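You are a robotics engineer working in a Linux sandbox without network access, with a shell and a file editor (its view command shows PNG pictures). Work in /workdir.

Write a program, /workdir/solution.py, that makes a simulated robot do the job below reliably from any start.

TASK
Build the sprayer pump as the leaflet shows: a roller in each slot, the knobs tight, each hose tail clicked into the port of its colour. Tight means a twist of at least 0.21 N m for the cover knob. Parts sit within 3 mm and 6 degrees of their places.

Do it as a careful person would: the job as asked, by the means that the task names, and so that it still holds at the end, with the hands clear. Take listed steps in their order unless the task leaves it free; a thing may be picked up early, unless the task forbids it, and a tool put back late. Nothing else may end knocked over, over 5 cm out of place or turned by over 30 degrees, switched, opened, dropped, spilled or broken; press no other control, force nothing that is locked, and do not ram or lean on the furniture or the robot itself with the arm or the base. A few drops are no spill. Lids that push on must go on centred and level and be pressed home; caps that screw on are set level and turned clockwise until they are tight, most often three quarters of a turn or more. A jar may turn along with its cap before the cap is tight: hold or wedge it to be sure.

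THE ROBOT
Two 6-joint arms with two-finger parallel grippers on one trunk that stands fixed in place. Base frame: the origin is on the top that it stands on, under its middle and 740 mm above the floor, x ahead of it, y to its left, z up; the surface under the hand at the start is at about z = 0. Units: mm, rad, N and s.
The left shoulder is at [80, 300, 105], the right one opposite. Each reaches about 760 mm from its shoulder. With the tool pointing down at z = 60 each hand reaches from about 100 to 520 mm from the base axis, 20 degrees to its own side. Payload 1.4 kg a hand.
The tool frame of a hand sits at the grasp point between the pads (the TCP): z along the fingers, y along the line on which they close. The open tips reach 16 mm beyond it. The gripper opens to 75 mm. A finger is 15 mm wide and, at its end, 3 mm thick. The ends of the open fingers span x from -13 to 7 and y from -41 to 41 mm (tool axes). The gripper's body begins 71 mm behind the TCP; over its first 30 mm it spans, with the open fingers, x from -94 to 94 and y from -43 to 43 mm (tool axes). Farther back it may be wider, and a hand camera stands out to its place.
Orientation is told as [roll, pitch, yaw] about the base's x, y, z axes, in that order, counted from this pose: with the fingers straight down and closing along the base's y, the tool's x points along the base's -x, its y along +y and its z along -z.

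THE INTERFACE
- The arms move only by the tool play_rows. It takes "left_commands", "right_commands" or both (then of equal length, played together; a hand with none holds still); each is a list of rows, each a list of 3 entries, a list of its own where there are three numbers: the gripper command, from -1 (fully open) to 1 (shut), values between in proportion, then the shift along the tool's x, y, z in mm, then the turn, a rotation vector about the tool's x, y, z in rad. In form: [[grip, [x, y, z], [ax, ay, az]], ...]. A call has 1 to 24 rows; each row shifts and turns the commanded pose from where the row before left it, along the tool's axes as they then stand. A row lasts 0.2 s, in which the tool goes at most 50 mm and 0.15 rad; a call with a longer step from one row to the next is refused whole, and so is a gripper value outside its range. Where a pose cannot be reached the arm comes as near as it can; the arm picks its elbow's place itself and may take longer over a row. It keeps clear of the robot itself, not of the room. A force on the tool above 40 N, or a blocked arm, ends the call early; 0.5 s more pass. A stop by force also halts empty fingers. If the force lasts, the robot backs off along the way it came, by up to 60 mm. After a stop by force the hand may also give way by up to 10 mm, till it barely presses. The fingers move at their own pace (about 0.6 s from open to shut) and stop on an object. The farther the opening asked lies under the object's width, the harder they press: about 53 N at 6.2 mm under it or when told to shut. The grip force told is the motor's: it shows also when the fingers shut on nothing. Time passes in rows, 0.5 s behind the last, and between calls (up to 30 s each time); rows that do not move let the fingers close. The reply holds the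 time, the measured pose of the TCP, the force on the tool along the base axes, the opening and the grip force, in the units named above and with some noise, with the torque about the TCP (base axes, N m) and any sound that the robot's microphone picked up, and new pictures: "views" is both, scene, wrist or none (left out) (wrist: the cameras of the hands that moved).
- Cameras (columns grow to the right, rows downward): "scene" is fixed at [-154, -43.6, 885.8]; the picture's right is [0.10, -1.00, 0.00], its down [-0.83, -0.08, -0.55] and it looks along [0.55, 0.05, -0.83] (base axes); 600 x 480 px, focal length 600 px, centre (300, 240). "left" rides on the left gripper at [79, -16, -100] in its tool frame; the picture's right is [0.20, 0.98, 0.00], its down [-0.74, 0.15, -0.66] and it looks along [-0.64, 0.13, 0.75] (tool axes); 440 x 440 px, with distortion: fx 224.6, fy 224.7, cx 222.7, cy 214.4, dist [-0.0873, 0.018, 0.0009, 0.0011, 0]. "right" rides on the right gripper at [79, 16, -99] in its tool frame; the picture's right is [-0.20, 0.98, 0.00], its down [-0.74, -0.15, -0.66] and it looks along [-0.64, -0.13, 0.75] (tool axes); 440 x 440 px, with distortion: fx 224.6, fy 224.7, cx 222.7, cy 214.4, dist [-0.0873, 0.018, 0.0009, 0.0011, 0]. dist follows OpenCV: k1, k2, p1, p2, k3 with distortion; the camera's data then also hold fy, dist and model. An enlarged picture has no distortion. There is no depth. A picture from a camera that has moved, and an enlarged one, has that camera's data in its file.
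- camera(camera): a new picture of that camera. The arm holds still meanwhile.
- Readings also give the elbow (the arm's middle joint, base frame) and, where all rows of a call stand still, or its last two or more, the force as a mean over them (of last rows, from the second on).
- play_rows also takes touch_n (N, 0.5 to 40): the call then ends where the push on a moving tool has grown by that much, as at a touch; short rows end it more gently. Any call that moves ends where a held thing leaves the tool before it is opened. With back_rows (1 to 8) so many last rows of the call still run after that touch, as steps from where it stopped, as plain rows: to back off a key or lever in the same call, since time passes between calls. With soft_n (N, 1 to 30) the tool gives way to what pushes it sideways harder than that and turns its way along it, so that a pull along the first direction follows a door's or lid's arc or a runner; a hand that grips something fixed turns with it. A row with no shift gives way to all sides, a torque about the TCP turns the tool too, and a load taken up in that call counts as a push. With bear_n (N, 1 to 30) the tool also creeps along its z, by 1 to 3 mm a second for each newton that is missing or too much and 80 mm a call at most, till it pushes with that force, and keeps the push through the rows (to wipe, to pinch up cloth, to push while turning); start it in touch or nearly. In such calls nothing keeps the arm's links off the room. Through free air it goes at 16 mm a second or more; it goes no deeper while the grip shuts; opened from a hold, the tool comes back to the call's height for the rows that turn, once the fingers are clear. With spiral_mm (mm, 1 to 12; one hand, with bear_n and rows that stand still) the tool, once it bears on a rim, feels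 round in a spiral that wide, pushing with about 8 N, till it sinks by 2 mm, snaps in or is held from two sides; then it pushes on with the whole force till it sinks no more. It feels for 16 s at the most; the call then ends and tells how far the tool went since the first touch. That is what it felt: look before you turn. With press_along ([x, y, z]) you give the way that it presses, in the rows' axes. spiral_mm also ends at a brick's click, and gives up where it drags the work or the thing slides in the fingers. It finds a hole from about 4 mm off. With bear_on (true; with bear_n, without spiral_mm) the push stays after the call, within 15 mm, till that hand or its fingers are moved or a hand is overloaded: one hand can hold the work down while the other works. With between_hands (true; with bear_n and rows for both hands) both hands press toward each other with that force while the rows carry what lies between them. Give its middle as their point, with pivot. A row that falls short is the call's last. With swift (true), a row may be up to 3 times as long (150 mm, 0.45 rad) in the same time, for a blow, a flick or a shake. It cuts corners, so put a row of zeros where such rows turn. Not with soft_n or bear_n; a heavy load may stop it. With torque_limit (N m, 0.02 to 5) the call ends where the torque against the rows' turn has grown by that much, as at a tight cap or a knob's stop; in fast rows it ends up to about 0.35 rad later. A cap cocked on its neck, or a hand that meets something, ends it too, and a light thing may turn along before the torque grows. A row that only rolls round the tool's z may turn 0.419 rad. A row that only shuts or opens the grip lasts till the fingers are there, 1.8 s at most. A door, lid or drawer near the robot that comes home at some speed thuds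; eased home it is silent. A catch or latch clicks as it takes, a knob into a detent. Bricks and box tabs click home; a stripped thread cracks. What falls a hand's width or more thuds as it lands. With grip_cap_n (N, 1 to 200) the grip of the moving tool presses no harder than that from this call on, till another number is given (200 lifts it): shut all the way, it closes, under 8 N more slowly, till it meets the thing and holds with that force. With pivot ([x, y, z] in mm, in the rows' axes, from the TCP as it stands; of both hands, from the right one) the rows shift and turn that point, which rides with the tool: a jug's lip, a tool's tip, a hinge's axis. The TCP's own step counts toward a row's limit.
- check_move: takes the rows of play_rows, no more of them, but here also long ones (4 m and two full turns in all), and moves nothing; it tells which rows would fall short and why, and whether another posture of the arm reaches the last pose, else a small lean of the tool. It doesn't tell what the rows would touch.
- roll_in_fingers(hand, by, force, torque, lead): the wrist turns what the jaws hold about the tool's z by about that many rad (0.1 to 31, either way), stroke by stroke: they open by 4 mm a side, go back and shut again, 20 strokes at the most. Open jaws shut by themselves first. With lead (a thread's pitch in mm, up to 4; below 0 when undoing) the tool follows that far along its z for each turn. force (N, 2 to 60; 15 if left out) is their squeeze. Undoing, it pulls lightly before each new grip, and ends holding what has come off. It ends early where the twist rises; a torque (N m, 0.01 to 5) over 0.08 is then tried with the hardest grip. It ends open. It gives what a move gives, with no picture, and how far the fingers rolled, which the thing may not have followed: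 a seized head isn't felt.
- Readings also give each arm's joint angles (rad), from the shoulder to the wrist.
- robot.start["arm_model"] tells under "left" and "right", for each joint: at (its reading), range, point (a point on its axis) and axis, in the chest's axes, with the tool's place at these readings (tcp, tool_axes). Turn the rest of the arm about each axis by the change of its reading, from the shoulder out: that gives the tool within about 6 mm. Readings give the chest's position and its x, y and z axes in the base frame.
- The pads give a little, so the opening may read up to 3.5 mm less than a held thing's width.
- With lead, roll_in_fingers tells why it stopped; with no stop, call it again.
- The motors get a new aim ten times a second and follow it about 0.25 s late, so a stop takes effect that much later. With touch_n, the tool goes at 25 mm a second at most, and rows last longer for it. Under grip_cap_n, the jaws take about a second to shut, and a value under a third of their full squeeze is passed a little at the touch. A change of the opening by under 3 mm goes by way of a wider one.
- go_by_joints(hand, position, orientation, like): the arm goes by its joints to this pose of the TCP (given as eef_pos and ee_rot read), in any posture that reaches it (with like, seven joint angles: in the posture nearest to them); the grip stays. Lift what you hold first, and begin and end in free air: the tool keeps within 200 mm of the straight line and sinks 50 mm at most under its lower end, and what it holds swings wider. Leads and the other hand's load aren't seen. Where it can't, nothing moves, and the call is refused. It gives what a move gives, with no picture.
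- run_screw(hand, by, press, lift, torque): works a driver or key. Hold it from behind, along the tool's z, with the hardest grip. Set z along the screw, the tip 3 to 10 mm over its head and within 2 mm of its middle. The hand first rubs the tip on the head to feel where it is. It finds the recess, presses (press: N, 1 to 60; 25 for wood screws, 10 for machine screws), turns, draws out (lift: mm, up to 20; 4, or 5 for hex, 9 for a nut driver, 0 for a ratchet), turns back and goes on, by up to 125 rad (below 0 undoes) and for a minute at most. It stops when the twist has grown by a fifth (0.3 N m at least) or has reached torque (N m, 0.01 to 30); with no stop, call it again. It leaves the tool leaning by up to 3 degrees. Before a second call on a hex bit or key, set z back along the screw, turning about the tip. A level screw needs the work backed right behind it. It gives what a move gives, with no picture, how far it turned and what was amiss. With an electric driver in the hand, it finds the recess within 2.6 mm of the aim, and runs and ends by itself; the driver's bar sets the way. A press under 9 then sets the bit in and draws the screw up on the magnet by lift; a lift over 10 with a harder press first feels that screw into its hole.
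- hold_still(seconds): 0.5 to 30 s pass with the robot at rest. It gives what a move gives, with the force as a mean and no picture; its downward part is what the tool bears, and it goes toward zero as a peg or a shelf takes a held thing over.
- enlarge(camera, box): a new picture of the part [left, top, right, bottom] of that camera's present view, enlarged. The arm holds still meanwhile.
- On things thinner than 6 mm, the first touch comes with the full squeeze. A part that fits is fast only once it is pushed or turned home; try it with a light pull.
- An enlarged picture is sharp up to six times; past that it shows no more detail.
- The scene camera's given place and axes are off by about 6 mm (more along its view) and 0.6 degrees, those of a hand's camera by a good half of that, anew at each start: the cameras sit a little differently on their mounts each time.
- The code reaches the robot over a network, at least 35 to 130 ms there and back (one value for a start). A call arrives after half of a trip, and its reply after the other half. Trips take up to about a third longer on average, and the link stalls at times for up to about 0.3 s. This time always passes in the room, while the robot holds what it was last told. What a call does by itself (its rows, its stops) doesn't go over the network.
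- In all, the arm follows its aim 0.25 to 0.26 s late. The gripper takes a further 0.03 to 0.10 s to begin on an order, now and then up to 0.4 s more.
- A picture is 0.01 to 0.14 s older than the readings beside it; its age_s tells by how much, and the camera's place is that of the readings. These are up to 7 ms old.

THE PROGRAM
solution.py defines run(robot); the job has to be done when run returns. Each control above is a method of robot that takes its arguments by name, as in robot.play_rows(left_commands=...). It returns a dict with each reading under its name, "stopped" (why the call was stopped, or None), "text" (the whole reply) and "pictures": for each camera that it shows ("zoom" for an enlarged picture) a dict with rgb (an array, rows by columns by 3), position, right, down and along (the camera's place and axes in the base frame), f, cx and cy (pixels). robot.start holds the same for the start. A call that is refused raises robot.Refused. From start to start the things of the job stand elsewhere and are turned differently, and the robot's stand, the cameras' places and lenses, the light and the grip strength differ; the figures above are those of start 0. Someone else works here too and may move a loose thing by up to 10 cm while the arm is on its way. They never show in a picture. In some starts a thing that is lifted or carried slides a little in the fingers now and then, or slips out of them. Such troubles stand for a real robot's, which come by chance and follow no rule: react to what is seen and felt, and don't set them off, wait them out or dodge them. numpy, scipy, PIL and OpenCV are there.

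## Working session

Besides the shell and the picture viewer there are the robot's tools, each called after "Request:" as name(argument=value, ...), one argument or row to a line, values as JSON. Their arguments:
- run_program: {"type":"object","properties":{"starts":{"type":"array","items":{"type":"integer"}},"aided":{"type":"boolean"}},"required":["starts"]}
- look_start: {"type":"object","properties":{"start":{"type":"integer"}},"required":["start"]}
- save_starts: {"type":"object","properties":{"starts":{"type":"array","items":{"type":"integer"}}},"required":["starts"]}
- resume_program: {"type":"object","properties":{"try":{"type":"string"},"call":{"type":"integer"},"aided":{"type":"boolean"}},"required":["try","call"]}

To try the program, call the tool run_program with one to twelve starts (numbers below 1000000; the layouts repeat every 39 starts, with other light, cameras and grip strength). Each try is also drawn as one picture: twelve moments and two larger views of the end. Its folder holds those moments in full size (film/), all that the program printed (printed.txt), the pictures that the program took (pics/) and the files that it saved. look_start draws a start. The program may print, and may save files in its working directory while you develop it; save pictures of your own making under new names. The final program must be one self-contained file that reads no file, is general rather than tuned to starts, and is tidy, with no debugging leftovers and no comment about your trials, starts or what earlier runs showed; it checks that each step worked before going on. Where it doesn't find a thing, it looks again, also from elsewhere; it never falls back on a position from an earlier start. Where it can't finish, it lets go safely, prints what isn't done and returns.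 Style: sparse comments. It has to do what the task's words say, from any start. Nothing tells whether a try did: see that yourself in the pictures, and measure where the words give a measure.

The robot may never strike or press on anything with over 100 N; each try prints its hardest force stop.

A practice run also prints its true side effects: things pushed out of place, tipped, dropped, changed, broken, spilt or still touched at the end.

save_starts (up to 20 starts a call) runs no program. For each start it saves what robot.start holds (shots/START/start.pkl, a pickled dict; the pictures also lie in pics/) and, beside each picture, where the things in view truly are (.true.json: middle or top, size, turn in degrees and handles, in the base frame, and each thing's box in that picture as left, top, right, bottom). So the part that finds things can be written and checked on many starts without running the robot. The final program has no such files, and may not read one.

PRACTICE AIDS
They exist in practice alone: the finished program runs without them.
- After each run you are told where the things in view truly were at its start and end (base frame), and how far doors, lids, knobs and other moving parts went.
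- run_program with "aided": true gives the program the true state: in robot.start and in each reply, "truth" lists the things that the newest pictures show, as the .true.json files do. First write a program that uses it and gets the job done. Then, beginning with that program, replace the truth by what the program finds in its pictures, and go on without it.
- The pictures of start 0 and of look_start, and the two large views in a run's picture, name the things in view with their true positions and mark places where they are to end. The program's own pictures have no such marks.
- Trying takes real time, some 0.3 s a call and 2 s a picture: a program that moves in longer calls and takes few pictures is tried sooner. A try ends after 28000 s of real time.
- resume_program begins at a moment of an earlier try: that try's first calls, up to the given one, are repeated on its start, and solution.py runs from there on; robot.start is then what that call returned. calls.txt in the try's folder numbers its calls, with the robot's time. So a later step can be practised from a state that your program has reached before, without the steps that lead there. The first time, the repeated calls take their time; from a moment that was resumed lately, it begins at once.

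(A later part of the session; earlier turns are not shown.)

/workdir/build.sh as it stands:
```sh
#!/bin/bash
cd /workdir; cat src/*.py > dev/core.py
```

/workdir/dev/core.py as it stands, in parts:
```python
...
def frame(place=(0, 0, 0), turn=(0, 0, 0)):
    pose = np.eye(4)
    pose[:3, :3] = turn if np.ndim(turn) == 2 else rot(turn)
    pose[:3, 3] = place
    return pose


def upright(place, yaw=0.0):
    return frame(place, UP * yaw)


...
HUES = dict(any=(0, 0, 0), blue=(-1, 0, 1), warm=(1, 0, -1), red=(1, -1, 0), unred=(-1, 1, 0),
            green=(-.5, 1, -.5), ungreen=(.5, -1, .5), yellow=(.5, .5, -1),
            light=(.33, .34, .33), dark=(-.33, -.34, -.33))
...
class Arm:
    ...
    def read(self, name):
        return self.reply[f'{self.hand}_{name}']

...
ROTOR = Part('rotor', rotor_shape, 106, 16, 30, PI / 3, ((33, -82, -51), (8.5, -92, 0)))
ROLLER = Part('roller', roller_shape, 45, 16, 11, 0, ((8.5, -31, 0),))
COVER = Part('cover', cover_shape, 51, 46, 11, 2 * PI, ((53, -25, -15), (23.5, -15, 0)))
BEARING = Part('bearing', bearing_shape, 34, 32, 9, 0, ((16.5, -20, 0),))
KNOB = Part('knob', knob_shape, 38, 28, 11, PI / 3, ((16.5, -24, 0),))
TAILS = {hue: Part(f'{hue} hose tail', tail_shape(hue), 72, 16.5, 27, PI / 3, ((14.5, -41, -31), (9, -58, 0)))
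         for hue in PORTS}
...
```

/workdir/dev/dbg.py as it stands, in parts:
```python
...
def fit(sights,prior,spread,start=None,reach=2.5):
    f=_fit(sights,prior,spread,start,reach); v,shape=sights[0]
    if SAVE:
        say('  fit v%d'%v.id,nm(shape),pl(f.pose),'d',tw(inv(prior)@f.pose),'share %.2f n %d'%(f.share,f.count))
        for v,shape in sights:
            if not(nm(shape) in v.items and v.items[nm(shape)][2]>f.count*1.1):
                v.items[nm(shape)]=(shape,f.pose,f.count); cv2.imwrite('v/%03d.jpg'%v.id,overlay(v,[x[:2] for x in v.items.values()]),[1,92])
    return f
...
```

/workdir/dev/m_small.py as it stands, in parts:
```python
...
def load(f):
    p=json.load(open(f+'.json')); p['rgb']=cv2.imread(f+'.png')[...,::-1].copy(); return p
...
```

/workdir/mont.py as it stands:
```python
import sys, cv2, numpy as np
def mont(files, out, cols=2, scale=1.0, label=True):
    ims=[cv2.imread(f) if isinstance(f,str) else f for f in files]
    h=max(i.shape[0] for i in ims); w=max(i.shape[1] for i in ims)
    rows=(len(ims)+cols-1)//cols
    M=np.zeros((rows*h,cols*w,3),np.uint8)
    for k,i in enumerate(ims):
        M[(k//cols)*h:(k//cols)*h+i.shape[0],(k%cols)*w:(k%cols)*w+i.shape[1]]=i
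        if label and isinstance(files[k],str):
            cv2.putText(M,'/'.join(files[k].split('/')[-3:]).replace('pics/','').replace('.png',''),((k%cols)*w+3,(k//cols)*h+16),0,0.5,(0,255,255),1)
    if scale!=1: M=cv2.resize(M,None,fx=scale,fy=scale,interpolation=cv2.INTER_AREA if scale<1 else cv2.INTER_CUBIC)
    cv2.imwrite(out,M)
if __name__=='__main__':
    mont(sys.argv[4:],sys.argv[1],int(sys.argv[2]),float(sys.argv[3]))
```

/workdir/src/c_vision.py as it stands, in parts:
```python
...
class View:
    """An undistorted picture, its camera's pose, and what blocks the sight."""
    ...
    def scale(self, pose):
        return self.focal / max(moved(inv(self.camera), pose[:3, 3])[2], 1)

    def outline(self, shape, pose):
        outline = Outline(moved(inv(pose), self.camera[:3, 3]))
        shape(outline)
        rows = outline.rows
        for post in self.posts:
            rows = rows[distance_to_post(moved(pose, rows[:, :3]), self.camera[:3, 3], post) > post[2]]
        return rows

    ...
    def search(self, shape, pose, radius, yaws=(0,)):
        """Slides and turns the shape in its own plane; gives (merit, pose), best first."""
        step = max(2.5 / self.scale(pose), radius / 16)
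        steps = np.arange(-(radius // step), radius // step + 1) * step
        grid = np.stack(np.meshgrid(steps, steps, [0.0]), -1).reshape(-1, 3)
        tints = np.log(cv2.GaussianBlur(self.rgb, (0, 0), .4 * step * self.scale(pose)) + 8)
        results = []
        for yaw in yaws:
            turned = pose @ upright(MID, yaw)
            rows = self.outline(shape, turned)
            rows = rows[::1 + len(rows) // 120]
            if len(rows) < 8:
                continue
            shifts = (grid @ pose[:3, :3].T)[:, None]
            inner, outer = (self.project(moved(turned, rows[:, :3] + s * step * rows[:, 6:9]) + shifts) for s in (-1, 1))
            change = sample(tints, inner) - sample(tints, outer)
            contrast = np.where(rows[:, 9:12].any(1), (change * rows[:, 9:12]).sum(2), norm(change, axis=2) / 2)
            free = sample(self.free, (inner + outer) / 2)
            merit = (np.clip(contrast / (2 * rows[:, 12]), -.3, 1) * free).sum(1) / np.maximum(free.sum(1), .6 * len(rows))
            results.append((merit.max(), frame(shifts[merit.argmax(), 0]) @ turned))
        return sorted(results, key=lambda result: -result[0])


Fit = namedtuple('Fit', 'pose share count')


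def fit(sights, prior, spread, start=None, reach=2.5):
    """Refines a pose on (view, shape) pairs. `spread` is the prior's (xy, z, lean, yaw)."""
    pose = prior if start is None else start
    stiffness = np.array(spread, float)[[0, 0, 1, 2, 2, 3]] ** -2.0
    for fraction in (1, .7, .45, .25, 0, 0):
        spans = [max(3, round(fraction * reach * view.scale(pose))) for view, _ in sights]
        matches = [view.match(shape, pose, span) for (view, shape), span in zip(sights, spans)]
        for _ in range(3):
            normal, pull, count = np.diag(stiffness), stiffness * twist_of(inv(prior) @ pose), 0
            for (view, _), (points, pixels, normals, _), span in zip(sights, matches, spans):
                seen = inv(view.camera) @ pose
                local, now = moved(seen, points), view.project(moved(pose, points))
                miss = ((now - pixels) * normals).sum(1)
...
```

```bash
cd /workdir; cat src/d_arm.py
```

```text
# ---------------------------------------------------------------- arm

def camera_pose(picture):
    axes = np.stack([picture['right'], picture['down'], picture['along']], 1)
    return frame(picture['position'], Rotation.from_matrix(axes).as_matrix())


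class Arm:
    """One arm, with a model of where its tool truly is for given joint readings."""

    def __init__(self, robot, hand):
        self.robot, self.hand, self.reply = robot, hand, robot.start
        model, chest = robot.start['arm_model'][hand], np.array(robot.start['chest position'])
        used = norm(model['axis'], axis=1) > .5
        self.home, self.limits, self.axes, self.points = (
            np.array(model[key], float)[used] for key in ('at', 'range', 'axis', 'point'))
        self.axes /= norm(self.axes, axis=1)[:, None]
        self.points += chest
        self.rest = frame(model['tcp'] + chest, Rotation.from_matrix(np.transpose(model['tool_axes'])).as_matrix())
        self.lens = {key: robot.start['pictures'][hand][key] for key in ('f', 'cx', 'cy', 'dist')}
        self.size = robot.start['pictures'][hand]['rgb'].shape[0]
        self.told_mount = self.mount = inv(self.told()) @ camera_pose(robot.start['pictures'][hand])
        self.base, self.flange = np.eye(4), np.eye(4)
        self.offsets, self.gains, self.middle = np.zeros(6), np.zeros(6), self.home
        self.joints, self.grip = self.home, -1.0
        self.take_stock(True)

    def read(self, name):
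        return self.reply[f'{self.hand}_{name}']

    def told(self):
        return frame(self.read('eef_pos'), Rotation.from_euler('xyz', self.read('ee_rot')).as_matrix() @ DOWNWARD)

    def take_stock(self, stopped):
        self.joints = self.solve(self.told(), self.joints, self.chain)
        if stopped:
            self.aim, self.goal, self.trim = self.told(), self.joints, np.zeros(6)

    def chain(self, joints):
        pose, axes, points = np.eye(4), np.zeros((6, 3)), np.zeros((6, 3))
        for i, angle in enumerate(joints - self.home):
            axes[i], points[i] = pose[:3, :3] @ self.axes[i], moved(pose, self.points[i])
            turn = rot(self.axes[i] * angle)
            pose = pose @ frame(self.points[i] - turn @ self.points[i], turn)
        return pose @ self.rest, axes, points

    def true_chain(self, joints):
        pose, axes, points = self.chain(joints + self.offsets + self.gains * (joints - self.middle))
        return self.base @ pose @ self.flange, axes @ self.base[:3, :3].T, moved(self.base, points)

    def solve(self, target, joints=None, chain=None):
        joints = self.goal if joints is None else joints
        for _ in range(30):
            pose, axes, points = (chain or self.true_chain)(joints)
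            miss = np.r_[target[:3, 3] - pose[:3, 3], 200 * turn_of(target @ inv(pose))]
            if np.abs(miss).max() < .005:
                return joints
            slopes = np.c_[np.cross(axes, pose[:3, 3] - points), 200 * axes]
            step = np.linalg.solve(slopes @ slopes.T + 4 * np.eye(6), slopes @ miss)
            joints = joints + step * min(1, .4 / np.abs(step).max())
        return np.full(6, np.nan)

    def reach(self, target):
        """The joints for a pose, found from a posture that faces it."""
        joints = self.home.copy()
        pose, axes, _ = self.true_chain(joints)
        joints[0] += axes[0, 2] * wrap(self.bearing(target[:3, 3]) - self.bearing(pose[:3, 3]))
        return self.solve(target, joints)

    def can_reach(self, target, margin=.09):
        joints = self.reach(target)
        return bool(np.all((joints > self.limits[:, 0] + margin) & (joints < self.limits[:, 1] - margin)))

    def bearing(self, place):
        away = place - moved(self.base, self.points[0])
        return np.arctan2(away[1], away[0])

    def eased(self, target):
        """The pose, leaning outward just as much as the wrist needs."""
        axis = heading(self.bearing(target[:3, 3]) - PI / 2)
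        for lean in np.arange(0, 1, .03):
            pose = frame(target[:3, 3], rot(axis * lean) @ target[:3, :3])
            if self.can_reach(pose):
                return pose
        raise Failure('a place is out of reach')

    @property
    def tool(self):
        return self.true_chain(self.joints)[0]

    @property
    def width(self):
        return self.read('grip_width')

    def play(self, path, **options):
        """Runs through joint goals, one a row. False if the robot stopped short."""
        if not np.isfinite(path).all():
            raise Failure('a move is out of reach')
        for first in range(0, len(path), 24):
            rows, aim = [], self.aim
            for joints in path[first:first + 24]:
                pose = self.chain(joints + self.trim)[0]
                step, aim = twist_of(inv(aim) @ pose), pose
                rows.append([self.grip, step[:3].tolist(), step[3:].tolist()])
            self.reply = self.robot.play_rows(**{f'{self.hand}_commands': rows}, **options)
            self.aim, self.goal = aim, joints
            stopped = bool(self.reply['stopped']) or 'approached as far as' in self.reply['text']
            self.take_stock(stopped)
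            if stopped:
                return False
        return True

    def sweep(self, *targets):
        """Goes through poses by the joints, starting and ending gently."""
        path = [self.goal]
        for target in targets:
            start, end = path[-1], self.reach(target)
            if not np.isfinite(end).all():
                raise Failure('a place is out of reach')
            poses = [self.chain(joints)[0] for joints in np.linspace(start, end, 7)]
            steps = np.array([twist_of(inv(a) @ b) for a, b in zip(poses, poses[1:])])
            rows = 6 * 1.57 * max(norm(steps[:, :3], axis=1).max() / 40, norm(steps[:, 3:], axis=1).max() / .11)
            path += [start + (end - start) * (1 - np.cos(s)) / 2 for s in np.linspace(0, PI, int(rows) + 2)[1:]]
        self.trim = np.zeros(6)
        return self.play(path + path[-1:])

    def slide(self, target, pace=12.0, **options):
        """Goes straight to a pose, by `pace` mm a row at most."""
        start = self.true_chain(self.goal)[0]
        shift, turn = target[:3, 3] - start[:3, 3], turn_of(inv(start) @ target)
        path = [self.goal]
        for s in np.linspace(0, 1, int(max(norm(shift) / pace, norm(turn) / .08)) + 2)[1:]:
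            path.append(self.solve(frame(start[:3, 3] + s * shift, start[:3, :3] @ rot(s * turn)), path[-1]))
        return self.play(path[1:], **options)

    def miss(self, point):
        """How far a point of the tool lags behind its goal."""
        return moved(self.true_chain(self.goal)[0], point) - moved(self.tool, point)

    def correct(self, shift, point):
        """Shifts the next moves by the three big joints, whose friction matters least."""
        pose, axes, points = self.true_chain(self.joints)
        slopes = np.cross(axes, moved(pose, point) - points)[:3]
        self.trim = np.clip(self.trim + np.r_[np.linalg.solve(slopes.T, shift), 0, 0, 0], -.06, .06)

    def settle(self, point=MID, within=.5, level=True, tries=8):
        for _ in range(2 if level else 0):
            if norm(turn_of(inv(self.tool) @ self.true_chain(self.goal)[0])) > .008:
                self.trim = np.clip(self.trim + self.goal - self.joints, -.06, .06)
                self.play([self.goal])
        for _ in range(tries):
            miss = self.miss(point)
            if norm(miss * (1, 1, .6)) < within:
                return
            self.correct(miss, point)
            self.play([self.goal])

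    def open_to(self, width):
        self.grip = float(np.clip(1 - width / 37.5, -1, 1))
        self.play([self.goal] * 3)

    def picture(self, place=None, radius=0):
        """An enlarged picture round a place, or the whole view, and the joints at that time."""
        half, middle = self.size / 2, np.full(2, self.size / 2)
        if place is not None:
            local = moved(inv(self.tool @ self.mount), place)
            ray, lens = local[:2] / max(local[2], 1), self.lens
            bend = 1 + lens['dist'][0] * min(ray @ ray, 2) + lens['dist'][1] * min(ray @ ray, 2) ** 2
            half = int(np.clip(lens['f'] * radius / max(local[2], 1), 37, half))
            middle = np.clip(lens['f'] * bend * ray + (lens['cx'], lens['cy']), half, self.size - half).round()
        box = [int(edge) for edge in (*(middle - half), *(middle + half))]
        picture = self.robot.enlarge(camera=self.hand, box=box)['pictures']['zoom']
        return picture, self.solve(camera_pose(picture) @ inv(self.told_mount), self.joints, self.chain)

    def view(self, picture, joints, posts=()):
        tool = self.true_chain(joints)[0]
        return View(picture, tool @ self.mount, [moved(tool, hull) for hull in hand_hulls(self.width)], posts)

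    def look(self, place=None, radius=0, posts=()):
        return self.view(*self.picture(place, radius), posts)

    def calibrate(self, sightings):
        """Fits the arm's errors to (joints, true camera pose) pairs."""
        self.middle = np.mean([joints for joints, _ in sightings], 0)
        self.offsets, self.gains, self.flange, self.base = np.zeros(6), np.zeros(6), np.eye(4), np.eye(4)
        joints, camera = sightings[0]
        told = self.chain(joints)[0] @ self.mount @ inv(camera)
        base = inv(upright(told[:3, 3], yaw_of(told)))
        spread = np.r_[[30] * 3, .01, .01, .2, [.06] * 6, [.008] * 6, [1] * 3, [.006] * 3]

        def misses(scaled):
            x = scaled * spread
            self.base, self.flange = base @ frame(x[:3], x[3:6]), frame(x[18:21], x[21:])
            self.offsets, self.gains = x[6:12], x[12:18]
            errors = [twist_of(frame(-RIM * UP) @ self.true_chain(joints)[0] @ self.mount @ inv(camera) @ frame(RIM * UP))
                      for joints, camera in sightings]
            errors = np.array(errors) / np.repeat([.5, .003], 3)
            return np.r_[(errors / (1 + (errors / 4) ** 2) ** .25).ravel(), scaled]

        return misses(least_squares(misses, np.zeros(24), max_nfev=20).x)[:-24].reshape(-1, 6)
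```

```bash
cd /workdir; cat src/e_job.py; cat dev/dbg.py
```

```text
# ---------------------------------------------------------------- the job

# top: its height on the board; depth: how far down the fingertips reach; period: its symmetry;
# bulk: cylinders (radius, low, high) that enclose it. Each frame sits in the middle of the top.
Part = namedtuple('Part', 'name shape top width depth period bulk')
ROTOR = Part('rotor', rotor_shape, 106, 16, 30, PI / 3, ((33, -82, -51), (8.5, -92, 0)))
ROLLER = Part('roller', roller_shape, 45, 16, 11, 0, ((8.5, -31, 0),))
COVER = Part('cover', cover_shape, 51, 46, 11, 2 * PI, ((53, -25, -15), (23.5, -15, 0)))
BEARING = Part('bearing', bearing_shape, 34, 32, 9, 0, ((16.5, -20, 0),))
KNOB = Part('knob', knob_shape, 38, 28, 11, PI / 3, ((16.5, -24, 0),))
TAILS = {hue: Part(f'{hue} hose tail', tail_shape(hue), 72, 16.5, 27, PI / 3, ((14.5, -41, -31), (9, -58, 0)))
         for hue in PORTS}
TIP = 16.0
CLEAR = 135.0


def posts_of(part, pose):
    centres = [moved(pose, UP * (low + high) / 2) for _, low, high in part.bulk]
    return [(x, y, radius + .5, z - (high - low) / 2, z + (high - low) / 2)
            for (x, y, z), (radius, low, high) in zip(centres, part.bulk)]


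def park(arm):
    """Lifts the idle hand and swings it to its own side."""
    foot, bearing = arm.points[0] * (1, 1, 0), arm.bearing(arm.tool[:3, 3])
    arm.sweep(*(arm.eased(hand_pose(foot + 200 * heading(yaw) + 260 * UP, yaw, 0))
                for yaw in (bearing, .35 * np.sign(foot[1]))))


class Job:
    def __init__(self, robot):
        self.robot, self.arm = robot, Arm(robot, 'left')
        self.pump, self.fitted, self.held = np.eye(4), [], None

    def lookout(self, bearing, radius=290, height=200):
        arm = self.arm
        foot = moved(arm.base, arm.points[0]) * (1, 1, 0)
        return arm.eased(hand_pose(foot + radius * heading(bearing) + height * UP, bearing, 0))

    def spot_pump(self, view):
        blue = cv2.GaussianBlur(np.log(view.rgb + 8) @ np.float32(HUES['blue']), (0, 0), 2)
        finds = []
        for level in (.3, .6):
            _, _, stats, centres = cv2.connectedComponentsWithStats(np.uint8((blue > level) * view.free))
            for index in 1 + np.argsort(-stats[1:, cv2.CC_STAT_AREA])[:2]:
                ray = view.camera[:3, :3] @ np.r_[(centres[index] - view.centre) / view.focal, 1]
                if stats[index, cv2.CC_STAT_AREA] > 300 and ray[2] < -.2:
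                    place = view.camera[:3, 3] + ray * (40 - view.camera[2, 3]) / ray[2]
                    finds += view.search(empty_pump_shape, upright(place * (1, 1, 0)), 50, np.arange(48) * PI / 24)[:2]
        return self.best_pump(view, finds)

    @staticmethod
    def best_pump(view, finds):
        fits = [fit([(view, empty_pump_shape)], pose, (10, 10, .06, .1), reach=7)
                for _, pose in sorted(finds, key=lambda find: -find[0])[:3]]
        best = max(fits, key=lambda found: found.count, default=None)
        return best.pose if best and best.share > .55 and best.count > 130 else None

    def find_pump(self):
        arm = self.arm
        for radius in (290, 220):
            for bearing in np.array([-.6, -.2, -1., .2, -1.4]):
                arm.sweep(self.lookout(bearing, radius))
                picture, joints = arm.picture()
                view = arm.view(picture, joints)
                pump = self.spot_pump(view)
                if pump is not None:
                    return arm.calibrate([(joints, inv(pump) @ view.camera)])
        raise Failure('the pump housing was not found')

    def calibrate(self):
        """Looks at the pump from all round, and at the fingertips, to learn the arm's errors."""
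        arm, sightings, fingers = self.arm, [], []
        bearing = arm.bearing(MID)
        for turn, tilt, back, side, height in ((0, .2, 20, 0, 185), (0, .3, 0, 0, 150), (-.6, .15, 10, 50, 150),
                                               (-1.3, .1, 0, 0, 160), (-.7, .3, -30, -50, 170), (0, 0, 60, 0, 135),
                                               (0, .4, -30, 0, 190), (.6, .3, -20, 50, 165), (1.3, .1, 0, 0, 150),
                                               (.6, .1, 20, -50, 140)):
            place = -back * heading(bearing + turn) + side * heading(bearing + PI / 2) + height * UP
            arm.sweep(arm.eased(hand_pose(place, bearing + turn, tilt)))
            picture, joints = arm.picture(45 * UP, 125)
            view = arm.view(picture, joints)
            pump = self.best_pump(view, view.search(empty_pump_shape, np.eye(4), 24, (-.1, 0, .1)))
            if pump is not None:
                pump = fit([(view, empty_pump_shape)], pump, (10, 10, .1, .1), reach=1.5).pose
                sightings.append((joints, inv(pump) @ view.camera))
                arm.calibrate(sightings)
            if turn > 0 or side < 0:
                fingers += [self.finger_sight(width) for width in (20, 75)]
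        if len(sightings) < 6:
            raise Failure('the pump housing was not seen well enough')
        self.find_fingers(fingers)
        for _ in range(2):
            arm.calibrate(sightings)

    def finger_sight(self, width):
        arm = self.arm
        arm.open_to(width)
        picture, _ = arm.picture(arm.tool[:3, 3], 52)
        return View(picture, arm.mount), finger_shape(arm.width)

    def find_fingers(self, sights):
        starts = [view.search(shape, np.eye(4), 9)[0][1] for view, shape in sights]
        best = max((fit(sights, np.eye(4), (4, 4, .005, .005), start, 2) for start in starts), key=lambda found: found.count)
        if best.share > .4:
            self.arm.mount = inv(best.pose) @ self.arm.mount


"""dev hooks: logging, overlays, checkpoints"""
import sys, os, pickle, time, copy, numpy as np, cv2
sys.path.insert(0,'/workdir/dev')
import core; from core import *
np.set_printoptions(suppress=True,precision=2,linewidth=200)
LOG=None; NP=[0]; SAVE=True
def say(*a):
    global LOG
    if LOG is None: LOG=open('dbg.txt','a')
    print(*a,file=LOG,flush=True)
class Counter:
    def __init__(s,r): s.r=r; s.n=0; s.start=r.start; s.Refused=r.Refused
    def __getattr__(s,k):
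        f=getattr(s.r,k)
        def g(**kw):
            s.n+=1; return f(**kw)
        return g
def tw(T):
    t=twist_of(T); return '[%.2f %.2f %.2f | %.2f %.2f %.2f]'%(*t[:3],*np.degrees(t[3:]))
def pl(T):
    return '(%.2f %.2f %.2f yaw %.1f lean %.2f %.2f)'%(*T[:3,3],np.degrees(yaw_of(T)),*np.degrees(T[:2,2]))
def overlay(view,items,s=1):
    im=getattr(view,'raw',view.rgb); im=cv2.resize(np.clip(im[...,::-1],0,255).astype(np.uint8),None,fx=s,fy=s,interpolation=cv2.INTER_CUBIC)
    for shape,pose in items:
        rows=view.outline(shape,pose)
        if not len(rows): continue
        u=view.project(moved(pose,rows[:,:3])); u=u[sample(view.free,u[None])[0]>.5] 
        pts,pix,n,_=view.match(shape,pose,3); g=view.project(moved(pose,pts)); g=g[np.abs(((g-pix)*n).sum(1))<1]
        for U,c in((u,(255,0,255)),(g,(0,255,255))):
            for p in U*s-.5: cv2.circle(im,(int(p[0]*8),int(p[1]*8)),6,c,-1,cv2.LINE_AA,3)
    return im
_vi=core.View.__init__
def vi(s,picture,*a,**k):
    _vi(s,picture,*a,**k); s.raw=picture['rgb']; s.pic=picture; s.args=(a,k); NP[0]+=1; s.id=NP[0]; s.items={}
    if SAVE:
        os.makedirs('v',exist_ok=True); pickle.dump((picture,a,k),open('v/%03d.pkl'%s.id,'wb')); cv2.imwrite('v/%03d.jpg'%s.id,s.raw[...,::-1])
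core.View.__init__=vi
_fit=core.fit
def nm(shape): return shape.__qualname__.split('_shape')[0]
def fit(sights,prior,spread,start=None,reach=2.5):
    f=_fit(sights,prior,spread,start,reach); v,shape=sights[0]
    if SAVE:
        say('  fit v%d'%v.id,nm(shape),pl(f.pose),'d',tw(inv(prior)@f.pose),'share %.2f n %d'%(f.share,f.count))
        for v,shape in sights:
            if not(nm(shape) in v.items and v.items[nm(shape)][2]>f.count*1.1):
                v.items[nm(shape)]=(shape,f.pose,f.count); cv2.imwrite('v/%03d.jpg'%v.id,overlay(v,[x[:2] for x in v.items.values()]),[1,92])
    return f
core.fit=fit
import re
def extra(r): return [l for l in r['text'].split('\n') if not re.match(r'(left|right)_(eef_pos|ee_rot|force|mean force|torque|grip_width|grip_force|joint angles|elbow):|chest|clock|(left|right) joints allow',l)]
_play=core.Arm.play
def play(s,path,**k):
    ok=_play(s,path,**k); G=s.true_chain(s.goal)[0]; T=s.tool
    f=lambda v:' '.join('%5.1f'%x for x in v)
    say('%4d %6.1f n%-2d'%(s.robot.n,s.reply['clock'],len(path)),'at',f(T[:3,3]),'lag',f(T[:3,3]-G[:3,3]),'|',f(np.degrees(turn_of(T@inv(G)))),'F',f(s.base[:3,:3]@s.read('force')),'Tz %.2f'%s.read('torque')[2],'w',s.width,s.read('grip_force'),'' if ok else 'STOP',*extra(s.reply),k or '')
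    return ok
core.Arm.play=play
_cal=core.Arm.calibrate
def cal(s,S):
    r=_cal(s,S); say('  cal',len(S),'rms',r.std(0)*np.repeat([.5,.17],3),'off',np.degrees(s.offsets),'gain',s.gains*100,'flange',tw(s.flange),'pump in base',pl(inv(s.base))); s.S=S; return r
core.Arm.calibrate=cal
def checkpoint(job,name):
    r=job.robot; job.robot=job.arm.robot=None
    pickle.dump((job,r.n,NP[0]),open(f'ck_{name}.pkl','wb')); job.robot=job.arm.robot=r; say('CHECKPOINT',name,'call',r.n); print('ck',name,r.n)
def restore(robot,path):
    job,n,NP[0]=pickle.load(open(path,'rb')); r=Counter(robot); r.n=n; job.robot=job.arm.robot=r; return job
TP=inv(upright((365.8,44.2,0),np.radians(-135)))
def truth(r):
    for t in r.get('truth',[]) if isinstance(r.get('truth'),list) else r.get('truth',{}).get('things',[]):
        if t['name'] not in('lid','spray can','ear defenders'): say('   T',t['name'],moved(TP,t['centre']).round(1),'yaw',round(t['yaw']+135,1),'tilt',t['tilt'],t['foot_top_z'])
```

```bash
cd /workdir; python3 mont.py tmp/a.png 3 1.3 runs/011_start0/v/02[0-4].jpg runs/011_start0/v/007.jpg; grep -E "mount|cal 10" runs/011_start1/dbg.txt runs/011_start5/dbg.txt
```

```text
runs/011_start1/dbg.txt:  cal 10 rms [0.89 0.25 0.25 0.09 0.12 0.13] off [ 0.03  0.02 -0.56 -2.56 -0.56 -6.29] gain [-0.59 -0.06  0.2  -0.74 -0.75  0.1 ] flange [0.51 -2.06 -0.41 | 0.09 -0.16 0.25] pump in base (374.95 50.83 -0.43 yaw -135.7 lean 0.36 -0.14)
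runs/011_start1/dbg.txt:  cal 10 rms [0.87 0.25 0.23 0.1  0.12 0.14] off [ 0.18  0.12 -0.15 -3.05 -0.58 -6.1 ] gain [-0.61 -0.08  0.19 -0.59 -0.62  0.1 ] flange [0.45 0.11 -0.20 | -0.10 -0.12 0.05] pump in base (374.57 49.52 -0.70 yaw -135.9 lean 0.38 -0.15)
runs/011_start1/dbg.txt:  cal 10 rms [0.87 0.25 0.23 0.1  0.12 0.14] off [ 0.18  0.12 -0.15 -3.05 -0.58 -6.1 ] gain [-0.61 -0.08  0.19 -0.59 -0.62  0.1 ] flange [0.45 0.11 -0.20 | -0.10 -0.12 0.05] pump in base (374.57 49.52 -0.70 yaw -135.9 lean 0.38 -0.15)
runs/011_start1/dbg.txt:mount [-1.21 1.27 -1.95 | -0.01 -0.45 0.22] [  79.39  -17.69 -102.13]
runs/011_start5/dbg.txt:  cal 10 rms [0.59 0.17 0.32 0.11 0.11 0.1 ] off [-0.11 -0.3   0.22 -0.21 -0.04 -0.89] gain [-1.09 -0.05  0.34 -0.88 -0.64  0.09] flange [0.37 -1.51 -0.41 | 0.00 -0.07 0.15] pump in base (363.62 49.26 2.40 yaw -135.1 lean 0.89 0.07)
runs/011_start5/dbg.txt:  cal 10 rms [0.57 0.18 0.31 0.11 0.11 0.1 ] off [-0.05 -0.27  0.4  -0.4  -0.06 -0.86] gain [-1.1  -0.06  0.32 -0.81 -0.61  0.09] flange [0.49 -0.20 -0.34 | -0.10 -0.03 0.03] pump in base (363.43 48.71 2.22 yaw -135.2 lean 0.90 0.07)
runs/011_start5/dbg.txt:  cal 10 rms [0.57 0.18 0.31 0.11 0.11 0.1 ] off [-0.05 -0.27  0.4  -0.4  -0.06 -0.86] gain [-1.1  -0.06  0.32 -0.81 -0.61  0.09] flange [0.49 -0.20 -0.34 | -0.10 -0.03 0.03] pump in base (363.43 48.71 2.22 yaw -135.2 lean 0.90 0.07)
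runs/011_start5/dbg.txt:mount [-0.95 0.39 -0.64 | -0.02 -0.21 0.08] [  79.32  -17.56 -100.64]
```

View /workdir/tmp/a.png

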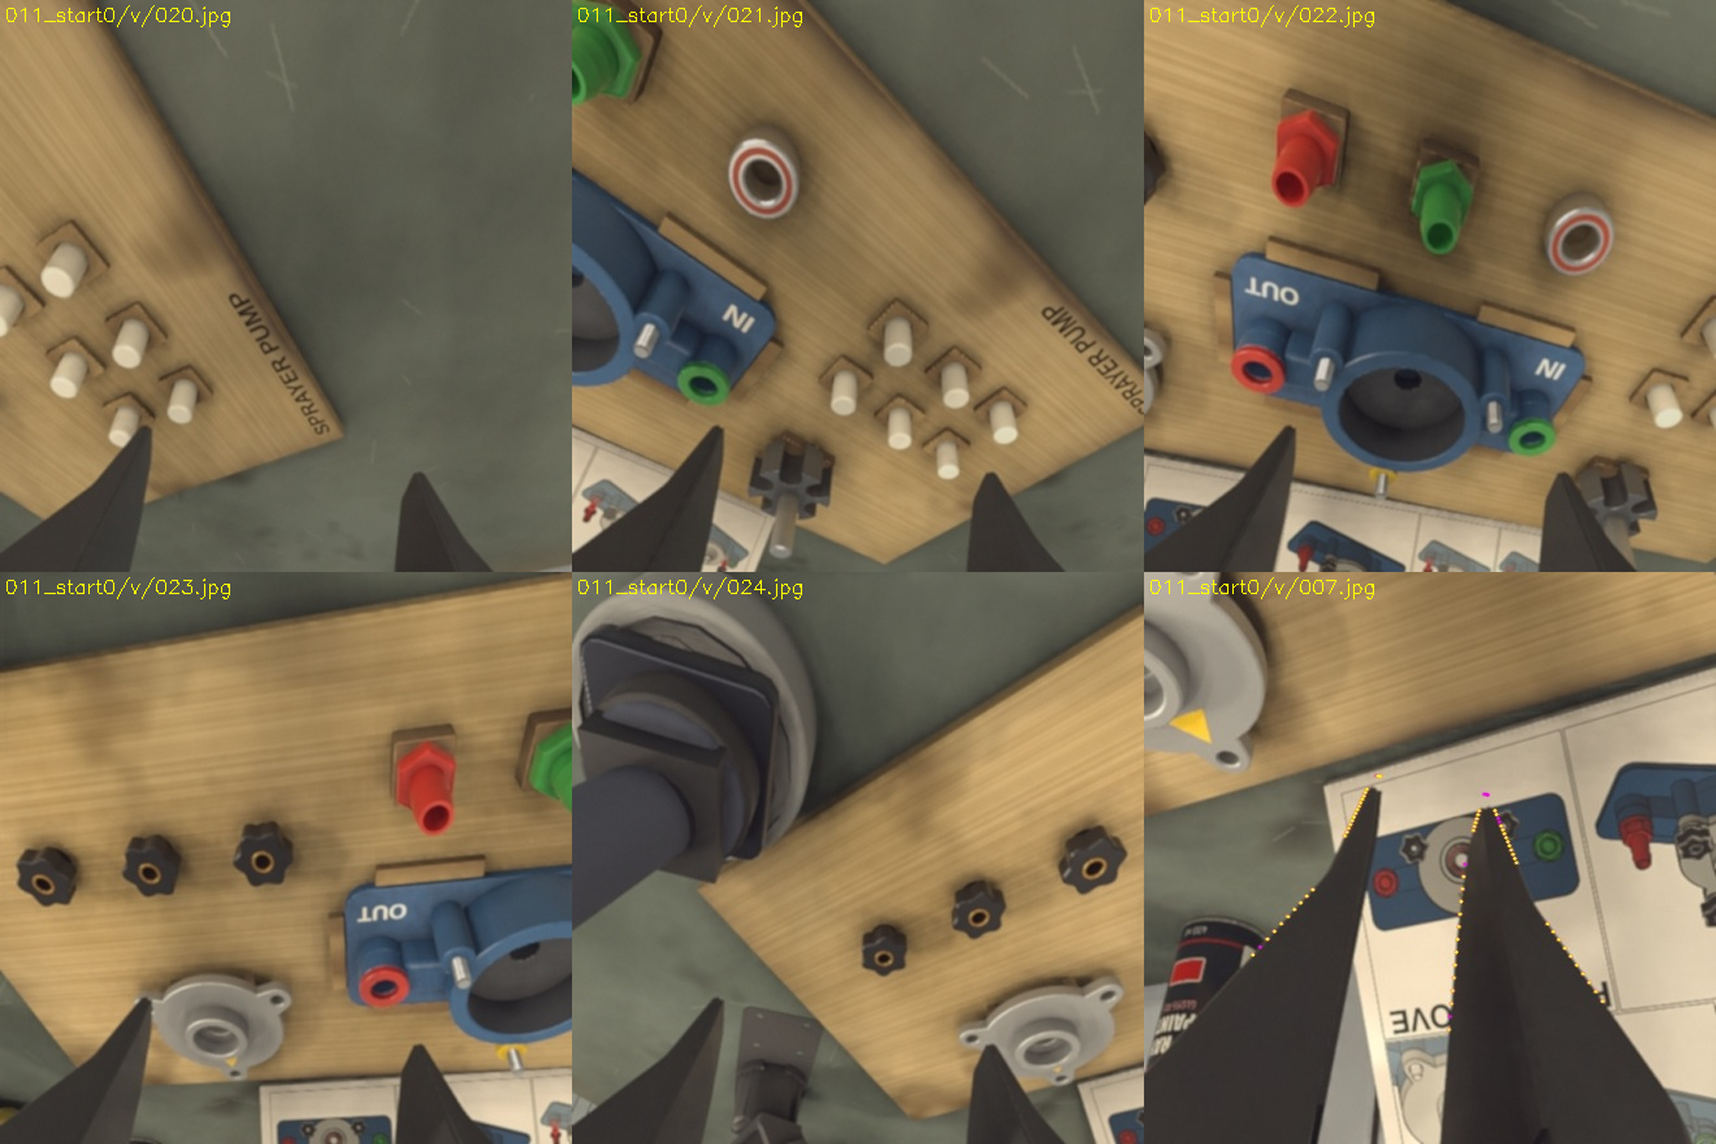

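View /workdir/start0/pics/000_scene.png

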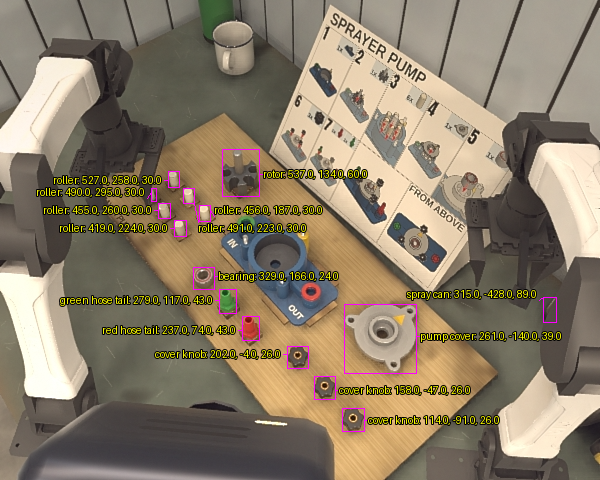

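```bash
cd /workdir; python3 - <<'E'
import re
s=open('src/c_vision.py').read()
s=s.replace('''        return sorted(results, key=lambda result: -result[0])

''','''        return sorted(results, key=lambda result: -result[0])

    def on_level(self, pixel, height):
        ray = self.camera[:3, :3] @ np.r_[(pixel - self.centre) / self.focal, 1]
        return self.camera[:3, 3] + ray * (height - self.camera[2, 3]) / min(ray[2], -.05)

    def blobs(self, hue, size, height):
        """Places at a height where a patch of that hue and size stands out, clearest first."""
        small, free = (cv2.resize(image, None, fx=.25, fy=.25, interpolation=cv2.INTER_AREA) for image in (self.rgb, self.free))
        tint = np.log(small + 8) @ np.float32(HUES[hue])
        sigma = size * self.scale(frame(self.on_level(np.array(self.free.shape) / 2, height))) / 4
        inner, outer = (cv2.GaussianBlur(tint * free, (0, 0), s) / (cv2.GaussianBlur(free, (0, 0), s) + 1e-3)
                        for s in (sigma, 2 * sigma))
        strength = (inner - outer) * free
        peaks = np.argwhere((strength == cv2.dilate(strength, np.ones((5, 5)))) & (strength > .02))
        return [self.on_level(4 * peak[::-1] + 2, height) for peak in sorted(peaks, key=lambda p: -strength[tuple(p)])]

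''')
open('src/c_vision.py','w').write(s)
E
./build.sh
cat > dev/t8.py <<'E'
import sys,glob; sys.path.insert(0,'/workdir/dev')
import dbg; from dbg import *; dbg.SAVE=False
KINDS=[(ROTOR,('dark',18,40),[(-184.6,57.6)]),(ROLLER,('blue',6,36),[(u,v) for u in(-265,-215,-165) for v in(-37,-89)]),(COVER,('blue',25,38),[(204,42.5)]),
(BEARING,('ungreen',9,32),[(-60,-112)]),(KNOB,('dark',9,32),[(150,-82),(211,-82),(274,-82)]),(TAILS['green'],('green',9,45),[(10,-113)]),(TAILS['red'],('red',9,45),[(70,-113)])]
for run in sys.argv[1:]:
  for k in range(20,25):
    p,a,kw=pickle.load(open(f'{run}/v/{k:03d}.pkl','rb')); v=View(p,*a,**kw); t0=time.process_time()
    for part,blob,tr in KINDS:
        out=[]
        for i,s in enumerate(v.blobs(*blob)[:10]):
            yaws=np.arange(0,part.period+1e-6,.2) if part.period else (0,)
            m,pose=v.search(part.shape,upright((*s[:2],part.top)),1.2*blob[1]+4,yaws)[0] if len(v.outline(part.shape,upright((*s[:2],part.top))))>=8 else (0,None)
            d=min(norm(s[:2]-t) for t in tr)
            if m>.25 or d<20:
                f=fit([(v,part.shape)],pose,(5,2,.02,.15),reach=3)
                e=min((f.pose[:2,3]-t for t in tr),key=norm)
                print(run[-7:],k,part.name,i,'seed d %.0f'%d,'merit %.2f'%m,'share %.2f n %d'%(f.share,f.count),'err',e,'z %.1f'%(f.pose[2,3]-part.top),'TRUE' if norm(e)<10 else '')
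    print('cpu',time.process_time()-t0)
E
python3 dev/t8.py runs/011_start0
```

```text
_start0 20 roller 1 seed d 9 merit 1.00 share 1.00 n 37 err [5.56 5.17] z -0.4 TRUE
_start0 20 roller 2 seed d 10 merit 1.00 share 0.97 n 36 err [5.95 5.59] z -0.4 TRUE
_start0 20 roller 3 seed d 7 merit 1.00 share 1.00 n 38 err [5.66 5.52] z -0.4 TRUE
_start0 20 roller 4 seed d 9 merit 0.82 share 1.00 n 17 err [6.06 5.62] z -0.1 TRUE
_start0 20 roller 5 seed d 8 merit 1.00 share 0.95 n 35 err [5.69 5.88] z -0.4 TRUE
_start0 20 roller 6 seed d 10 merit 0.60 share 0.86 n 12 err [ 8.66 -4.14] z -0.2 TRUE
_start0 20 roller 7 seed d 111 merit 0.27 share 0.21 n 5 err [ 60.01 -96.81] z 0.0 
_start0 20 knob 5 seed d 395 merit 0.26 share 0.22 n 19 err [-403.3    20.96] z 0.1 
cpu 6.027478819
_start0 21 rotor 0 seed d 16 merit 0.34 share 0.91 n 149 err [3.35 5.62] z -2.0 TRUE
_start0 21 rotor 1 seed d 134 merit 0.25 share 0.30 n 48 err [128.89 -86.56] z -0.4 
_start0 21 rotor 2 seed d 176 merit 0.26 share 0.27 n 42 err [ 129.81 -100.77] z -0.7 
_start0 21 roller 0 seed d 76 merit 0.80 share 0.49 n 18 err [84.75 -2.94] z 0.0 
_start0 21 roller 2 seed d 77 merit 0.36 share 0.29 n 11 err [84.32 31.42] z 0.4 
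_start0 21 roller 3 seed d 158 merit 0.31 share 0.18 n 7 err [125.08  74.48] z -0.0 
_start0 21 roller 4 seed d 117 merit 0.25 share 0.16 n 6 err [97.1  51.11] z -0.2 
_start0 21 roller 5 seed d 120 merit 0.54 share 0.39 n 15 err [130.25 -20.17] z 0.0 
_start0 21 roller 6 seed d 147 merit 0.27 share 0.27 n 10 err [132.35 -21.58] z 0.0 
_start0 21 roller 7 seed d 106 merit 0.47 share 0.37 n 14 err [97.8  -0.31] z 0.0 
_start0 21 roller 8 seed d 6 merit 1.00 share 1.00 n 37 err [4.32 2.89] z -0.6 TRUE
_start0 21 cover 0 seed d 259 merit 0.33 share 0.22 n 38 err [-226.29  -87.23] z 0.2 
_start0 21 cover 1 seed d 214 merit 0.32 share 0.22 n 37 err [-225.24  -90.79] z 0.9 
_start0 21 cover 2 seed d 243 merit 0.29 share 0.21 n 27 err [-199.36 -164.79] z 1.0 
_start0 21 cover 5 seed d 462 merit 0.26 share 0.28 n 39 err [-429.58  125.79] z 0.0 
_start0 21 bearing 2 seed d 9 merit 0.70 share 0.91 n 107 err [3.6  2.16] z -0.1 TRUE
_start0 21 bearing 5 seed d 4 merit 0.63 share 0.92 n 108 err [3.6  2.14] z -0.1 TRUE
_start0 21 knob 0 seed d 351 merit 0.27 share 0.25 n 26 err [-313.17  119.22] z 0.2 
_start0 21 knob 3 seed d 189 merit 0.26 share 0.26 n 26 err [-183.31   58.19] z -0.2 
_start0 21 knob 5 seed d 210 merit 0.34 share 0.11 n 11 err [-204.43  -38.18] z 0.2 
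_start0 21 green hose tail 0 seed d 150 merit 0.29 share 0.30 n 19 err [-96.89 126.96] z 0.3 
_start0 21 green hose tail 1 seed d 2 merit 0.56 share 0.94 n 30 err [3.54 2.71] z -0.1 TRUE
_start0 21 red hose tail 0 seed d 70 merit 0.42 share 0.23 n 8 err [-73.77 -27.68] z -0.2 
_start0 21 red hose tail 1 seed d 66 merit 0.25 share 0.18 n 8 err [-67.64  26.96] z 0.1 
cpu 18.687828724
_start0 22 rotor 1 seed d 6 merit 0.34 share 0.85 n 68 err [-0.95  2.24] z -0.5 TRUE
_start0 22 rotor 5 seed d 277 merit 0.35 share 0.46 n 36 err [211.37 169.32] z 0.3 
_start0 22 rotor 8 seed d 264 merit 0.27 share 0.31 n 50 err [258.61 -91.1 ] z 0.1 
_start0 22 roller 0 seed d 257 merit 0.55 share 0.43 n 16 err [256.84  30.38] z 0.3 
_start0 22 roller 1 seed d 259 merit 0.50 share 0.37 n 14 err [252.44  -2.44] z 0.1 
_start0 22 roller 2 seed d 80 merit 0.73 share 0.30 n 11 err [ 89.29 -10.21] z -0.2 
_start0 22 roller 3 seed d 173 merit 0.61 share 0.34 n 13 err [181.12 -19.34] z -0.1 
_start0 22 roller 5 seed d 234 merit 0.52 share 0.46 n 17 err [218.39  40.46] z -0.2 
_start0 22 roller 6 seed d 121 merit 0.39 share 0.24 n 9 err [131.26 -22.33] z -0.1 
_start0 22 roller 7 seed d 178 merit 0.62 share 0.32 n 12 err [181.09 -19.32] z 0.1 
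_start0 22 roller 8 seed d 188 merit 0.34 share 0.45 n 17 err [192.65   5.43] z 1.1 
_start0 22 cover 0 seed d 174 merit 0.33 share 0.23 n 54 err [-138.4   -61.68] z 0.2 
_start0 22 cover 1 seed d 254 merit 0.34 share 0.37 n 87 err [-274.68  -63.35] z -1.2 
_start0 22 cover 4 seed d 257 merit 0.25 share 0.37 n 28 err [-172.24  182.33] z 0.9 
_start0 22 bearing 0 seed d 135 merit 0.35 share 0.28 n 33 err [130.22   2.06] z 0.0 
_start0 22 bearing 1 seed d 195 merit 0.40 share 0.32 n 38 err [150.13 122.73] z 0.2 
_start0 22 bearing 4 seed d 4 merit 0.63 share 0.93 n 110 err [0.25 1.08] z -0.1 TRUE
_start0 22 bearing 5 seed d 388 merit 0.27 share 0.14 n 11 err [113.96 368.56] z 0.6 
_start0 22 knob 0 seed d 14 merit 0.24 share 0.53 n 9 err [-3.83  1.03] z 0.2 TRUE
_start0 22 knob 2 seed d 359 merit 0.34 share 0.28 n 20 err [-164.18  311.53] z -0.0 
_start0 22 knob 3 seed d 188 merit 0.25 share 0.21 n 21 err [-150.95  137.94] z 0.4 
_start0 22 knob 4 seed d 355 merit 0.30 share 0.27 n 28 err [-334.24  135.95] z -0.1 
_start0 22 knob 5 seed d 78 merit 0.27 share 0.22 n 23 err [-80.6  -16.17] z -0.7 
_start0 22 knob 6 seed d 103 merit 0.26 share 0.16 n 16 err [-76.6   64.63] z -0.2 
_start0 22 green hose tail 0 seed d 1 merit 0.81 share 0.96 n 64 err [-0.24  2.28] z 0.1 TRUE
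_start0 22 green hose tail 1 seed d 156 merit 0.31 share 0.32 n 18 err [-106.48  124.7 ] z 0.3 
_start0 22 red hose tail 0 seed d 1 merit 0.99 share 0.95 n 73 err [-0.04  3.12] z -2.3 TRUE
_start0 22 red hose tail 1 seed d 122 merit 0.34 share 0.22 n 15 err [ 15.35 125.11] z -0.1 
_start0 22 red hose tail 2 seed d 357 merit 0.27 share 0.82 n 9 err [116.07 347.9 ] z 0.1 
_start0 22 red hose tail 3 seed d 56 merit 0.27 share 0.19 n 13 err [-45.54  24.66] z -0.7 
_start0 22 red hose tail 5 seed d 354 merit 0.38 share 0.62 n 16 err [-18.68 346.43] z -0.1 
cpu 15.058091853999997
_start0 23 rotor 9 seed d 268 merit 0.26 share 0.33 n 54 err [249.91 -95.79] z -0.9 
_start0 23 roller 0 seed d 258 merit 0.39 share 0.41 n 15 err [248.64  29.51] z 0.3 
_start0 23 roller 1 seed d 223 merit 0.29 share 0.19 n 7 err [219.22  42.67] z 0.1 
_start0 23 roller 2 seed d 261 merit 0.53 share 0.32 n 12 err [254.62  -5.44] z 0.4 
_start0 23 roller 3 seed d 204 merit 0.31 share 0.27 n 10 err [194.64  80.84] z -0.0 
_start0 23 roller 4 seed d 191 merit 0.38 share 0.32 n 12 err [190.78  -0.47] z 0.5 
_start0 23 roller 8 seed d 221 merit 0.42 share 0.41 n 15 err [229.2   -3.45] z 0.5 
_start0 23 roller 9 seed d 284 merit 0.25 share 0.19 n 4 err [119.79 248.67] z -0.0 
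_start0 23 cover 0 seed d 177 merit 0.29 share 0.29 n 70 err [-136.45  -66.3 ] z 0.1 
_start0 23 cover 4 seed d 31 merit 0.52 share 0.92 n 184 err [-2.64  1.09] z -2.0 TRUE
_start0 23 bearing 0 seed d 127 merit 0.37 share 0.28 n 33 err [126.95   0.22] z 0.9 
_start0 23 bearing 1 seed d 191 merit 0.40 share 0.35 n 41 err [141.72 122.07] z 0.3 
_start0 23 bearing 7 seed d 345 merit 0.29 share 0.30 n 18 err [-37.56 329.61] z 0.2 
_start0 23 knob 0 seed d 12 merit 0.77 share 0.76 n 78 err [-4.87  0.27] z 0.9 TRUE
_start0 23 knob 1 seed d 9 merit 0.84 share 0.85 n 86 err [-3.95 -0.59] z 2.1 TRUE
_start0 23 knob 2 seed d 7 merit 0.84 share 0.83 n 86 err [-4.09 -0.57] z 2.0 TRUE
_start0 23 knob 3 seed d 200 merit 0.29 share 0.17 n 17 err [-140.7   132.54] z 0.1 
_start0 23 knob 4 seed d 312 merit 0.38 share 0.17 n 16 err [-66.82 288.06] z -0.4 
_start0 23 knob 7 seed d 88 merit 0.31 share 0.20 n 21 err [-83.8  -18.21] z -0.3 
_start0 23 knob 8 seed d 299 merit 0.60 share 0.30 n 19 err [ 18.38 291.3 ] z -0.2 
_start0 23 green hose tail 0 seed d 1 merit 0.52 share 1.00 n 28 err [-3.09  0.93] z -0.2 TRUE
_start0 23 red hose tail 0 seed d 2 merit 0.99 share 0.92 n 70 err [-3.85  2.77] z -2.3 TRUE
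_start0 23 red hose tail 1 seed d 122 merit 0.36 share 0.25 n 17 err [ 14.01 126.46] z 0.3 
_start0 23 red hose tail 3 seed d 48 merit 0.31 share 0.16 n 11 err [-35.69 -26.41] z 0.2 
cpu 14.392114098
_start0 24 rotor 1 seed d 538 merit 0.27 share 0.27 n 43 err [ 456.44 -264.16] z 1.2 
_start0 24 rotor 2 seed d 527 merit 0.27 share 0.28 n 44 err [ 455.63 -264.54] z 1.4 
_start0 24 rotor 4 seed d 480 merit 0.28 share 0.22 n 36 err [ 424.02 -264.27] z -0.7 
_start0 24 roller 0 seed d 425 merit 0.51 share 0.27 n 10 err [426.59   3.94] z -0.0 
_start0 24 roller 1 seed d 368 merit 0.53 share 0.29 n 11 err [367.84   2.25] z -0.3 
_start0 24 roller 3 seed d 306 merit 0.52 share 0.32 n 12 err [308.21   1.39] z 0.1 
_start0 24 roller 4 seed d 467 merit 0.42 share 0.32 n 12 err [ 465.09 -100.95] z 0.2 
_start0 24 roller 5 seed d 411 merit 0.34 share 0.31 n 5 err [397.87  59.77] z -0.0 
_start0 24 roller 7 seed d 326 merit 0.48 share 0.35 n 13 err [315.86  51.03] z 0.1 
_start0 24 roller 8 seed d 393 merit 0.47 share 0.34 n 10 err [386.36  51.98] z 1.0 
_start0 24 roller 9 seed d 419 merit 0.71 share 0.21 n 8 err [420.91 -99.6 ] z -0.0 
_start0 24 cover 2 seed d 136 merit 0.28 share 0.31 n 39 err [ -4.97 129.16] z 0.4 
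_start0 24 cover 4 seed d 260 merit 0.36 share 0.18 n 32 err [  47.29 -271.42] z -0.6 
_start0 24 bearing 0 seed d 410 merit 0.29 share 0.31 n 20 err [226.37 343.11] z 0.6 
_start0 24 knob 0 seed d 13 merit 0.75 share 0.62 n 63 err [-8.52  1.57] z 1.0 TRUE
_start0 24 knob 1 seed d 10 merit 0.80 share 0.83 n 86 err [-7.06  0.36] z 1.3 TRUE
_start0 24 knob 2 seed d 10 merit 0.80 share 0.75 n 77 err [-6.84  0.95] z 1.2 TRUE
_start0 24 knob 3 seed d 321 merit 0.34 share 0.25 n 24 err [ 11.68 302.19] z -1.4 
_start0 24 knob 7 seed d 138 merit 0.26 share 0.14 n 15 err [ -16.73 -139.34] z -0.1 
cpu 15.623056613999992
```

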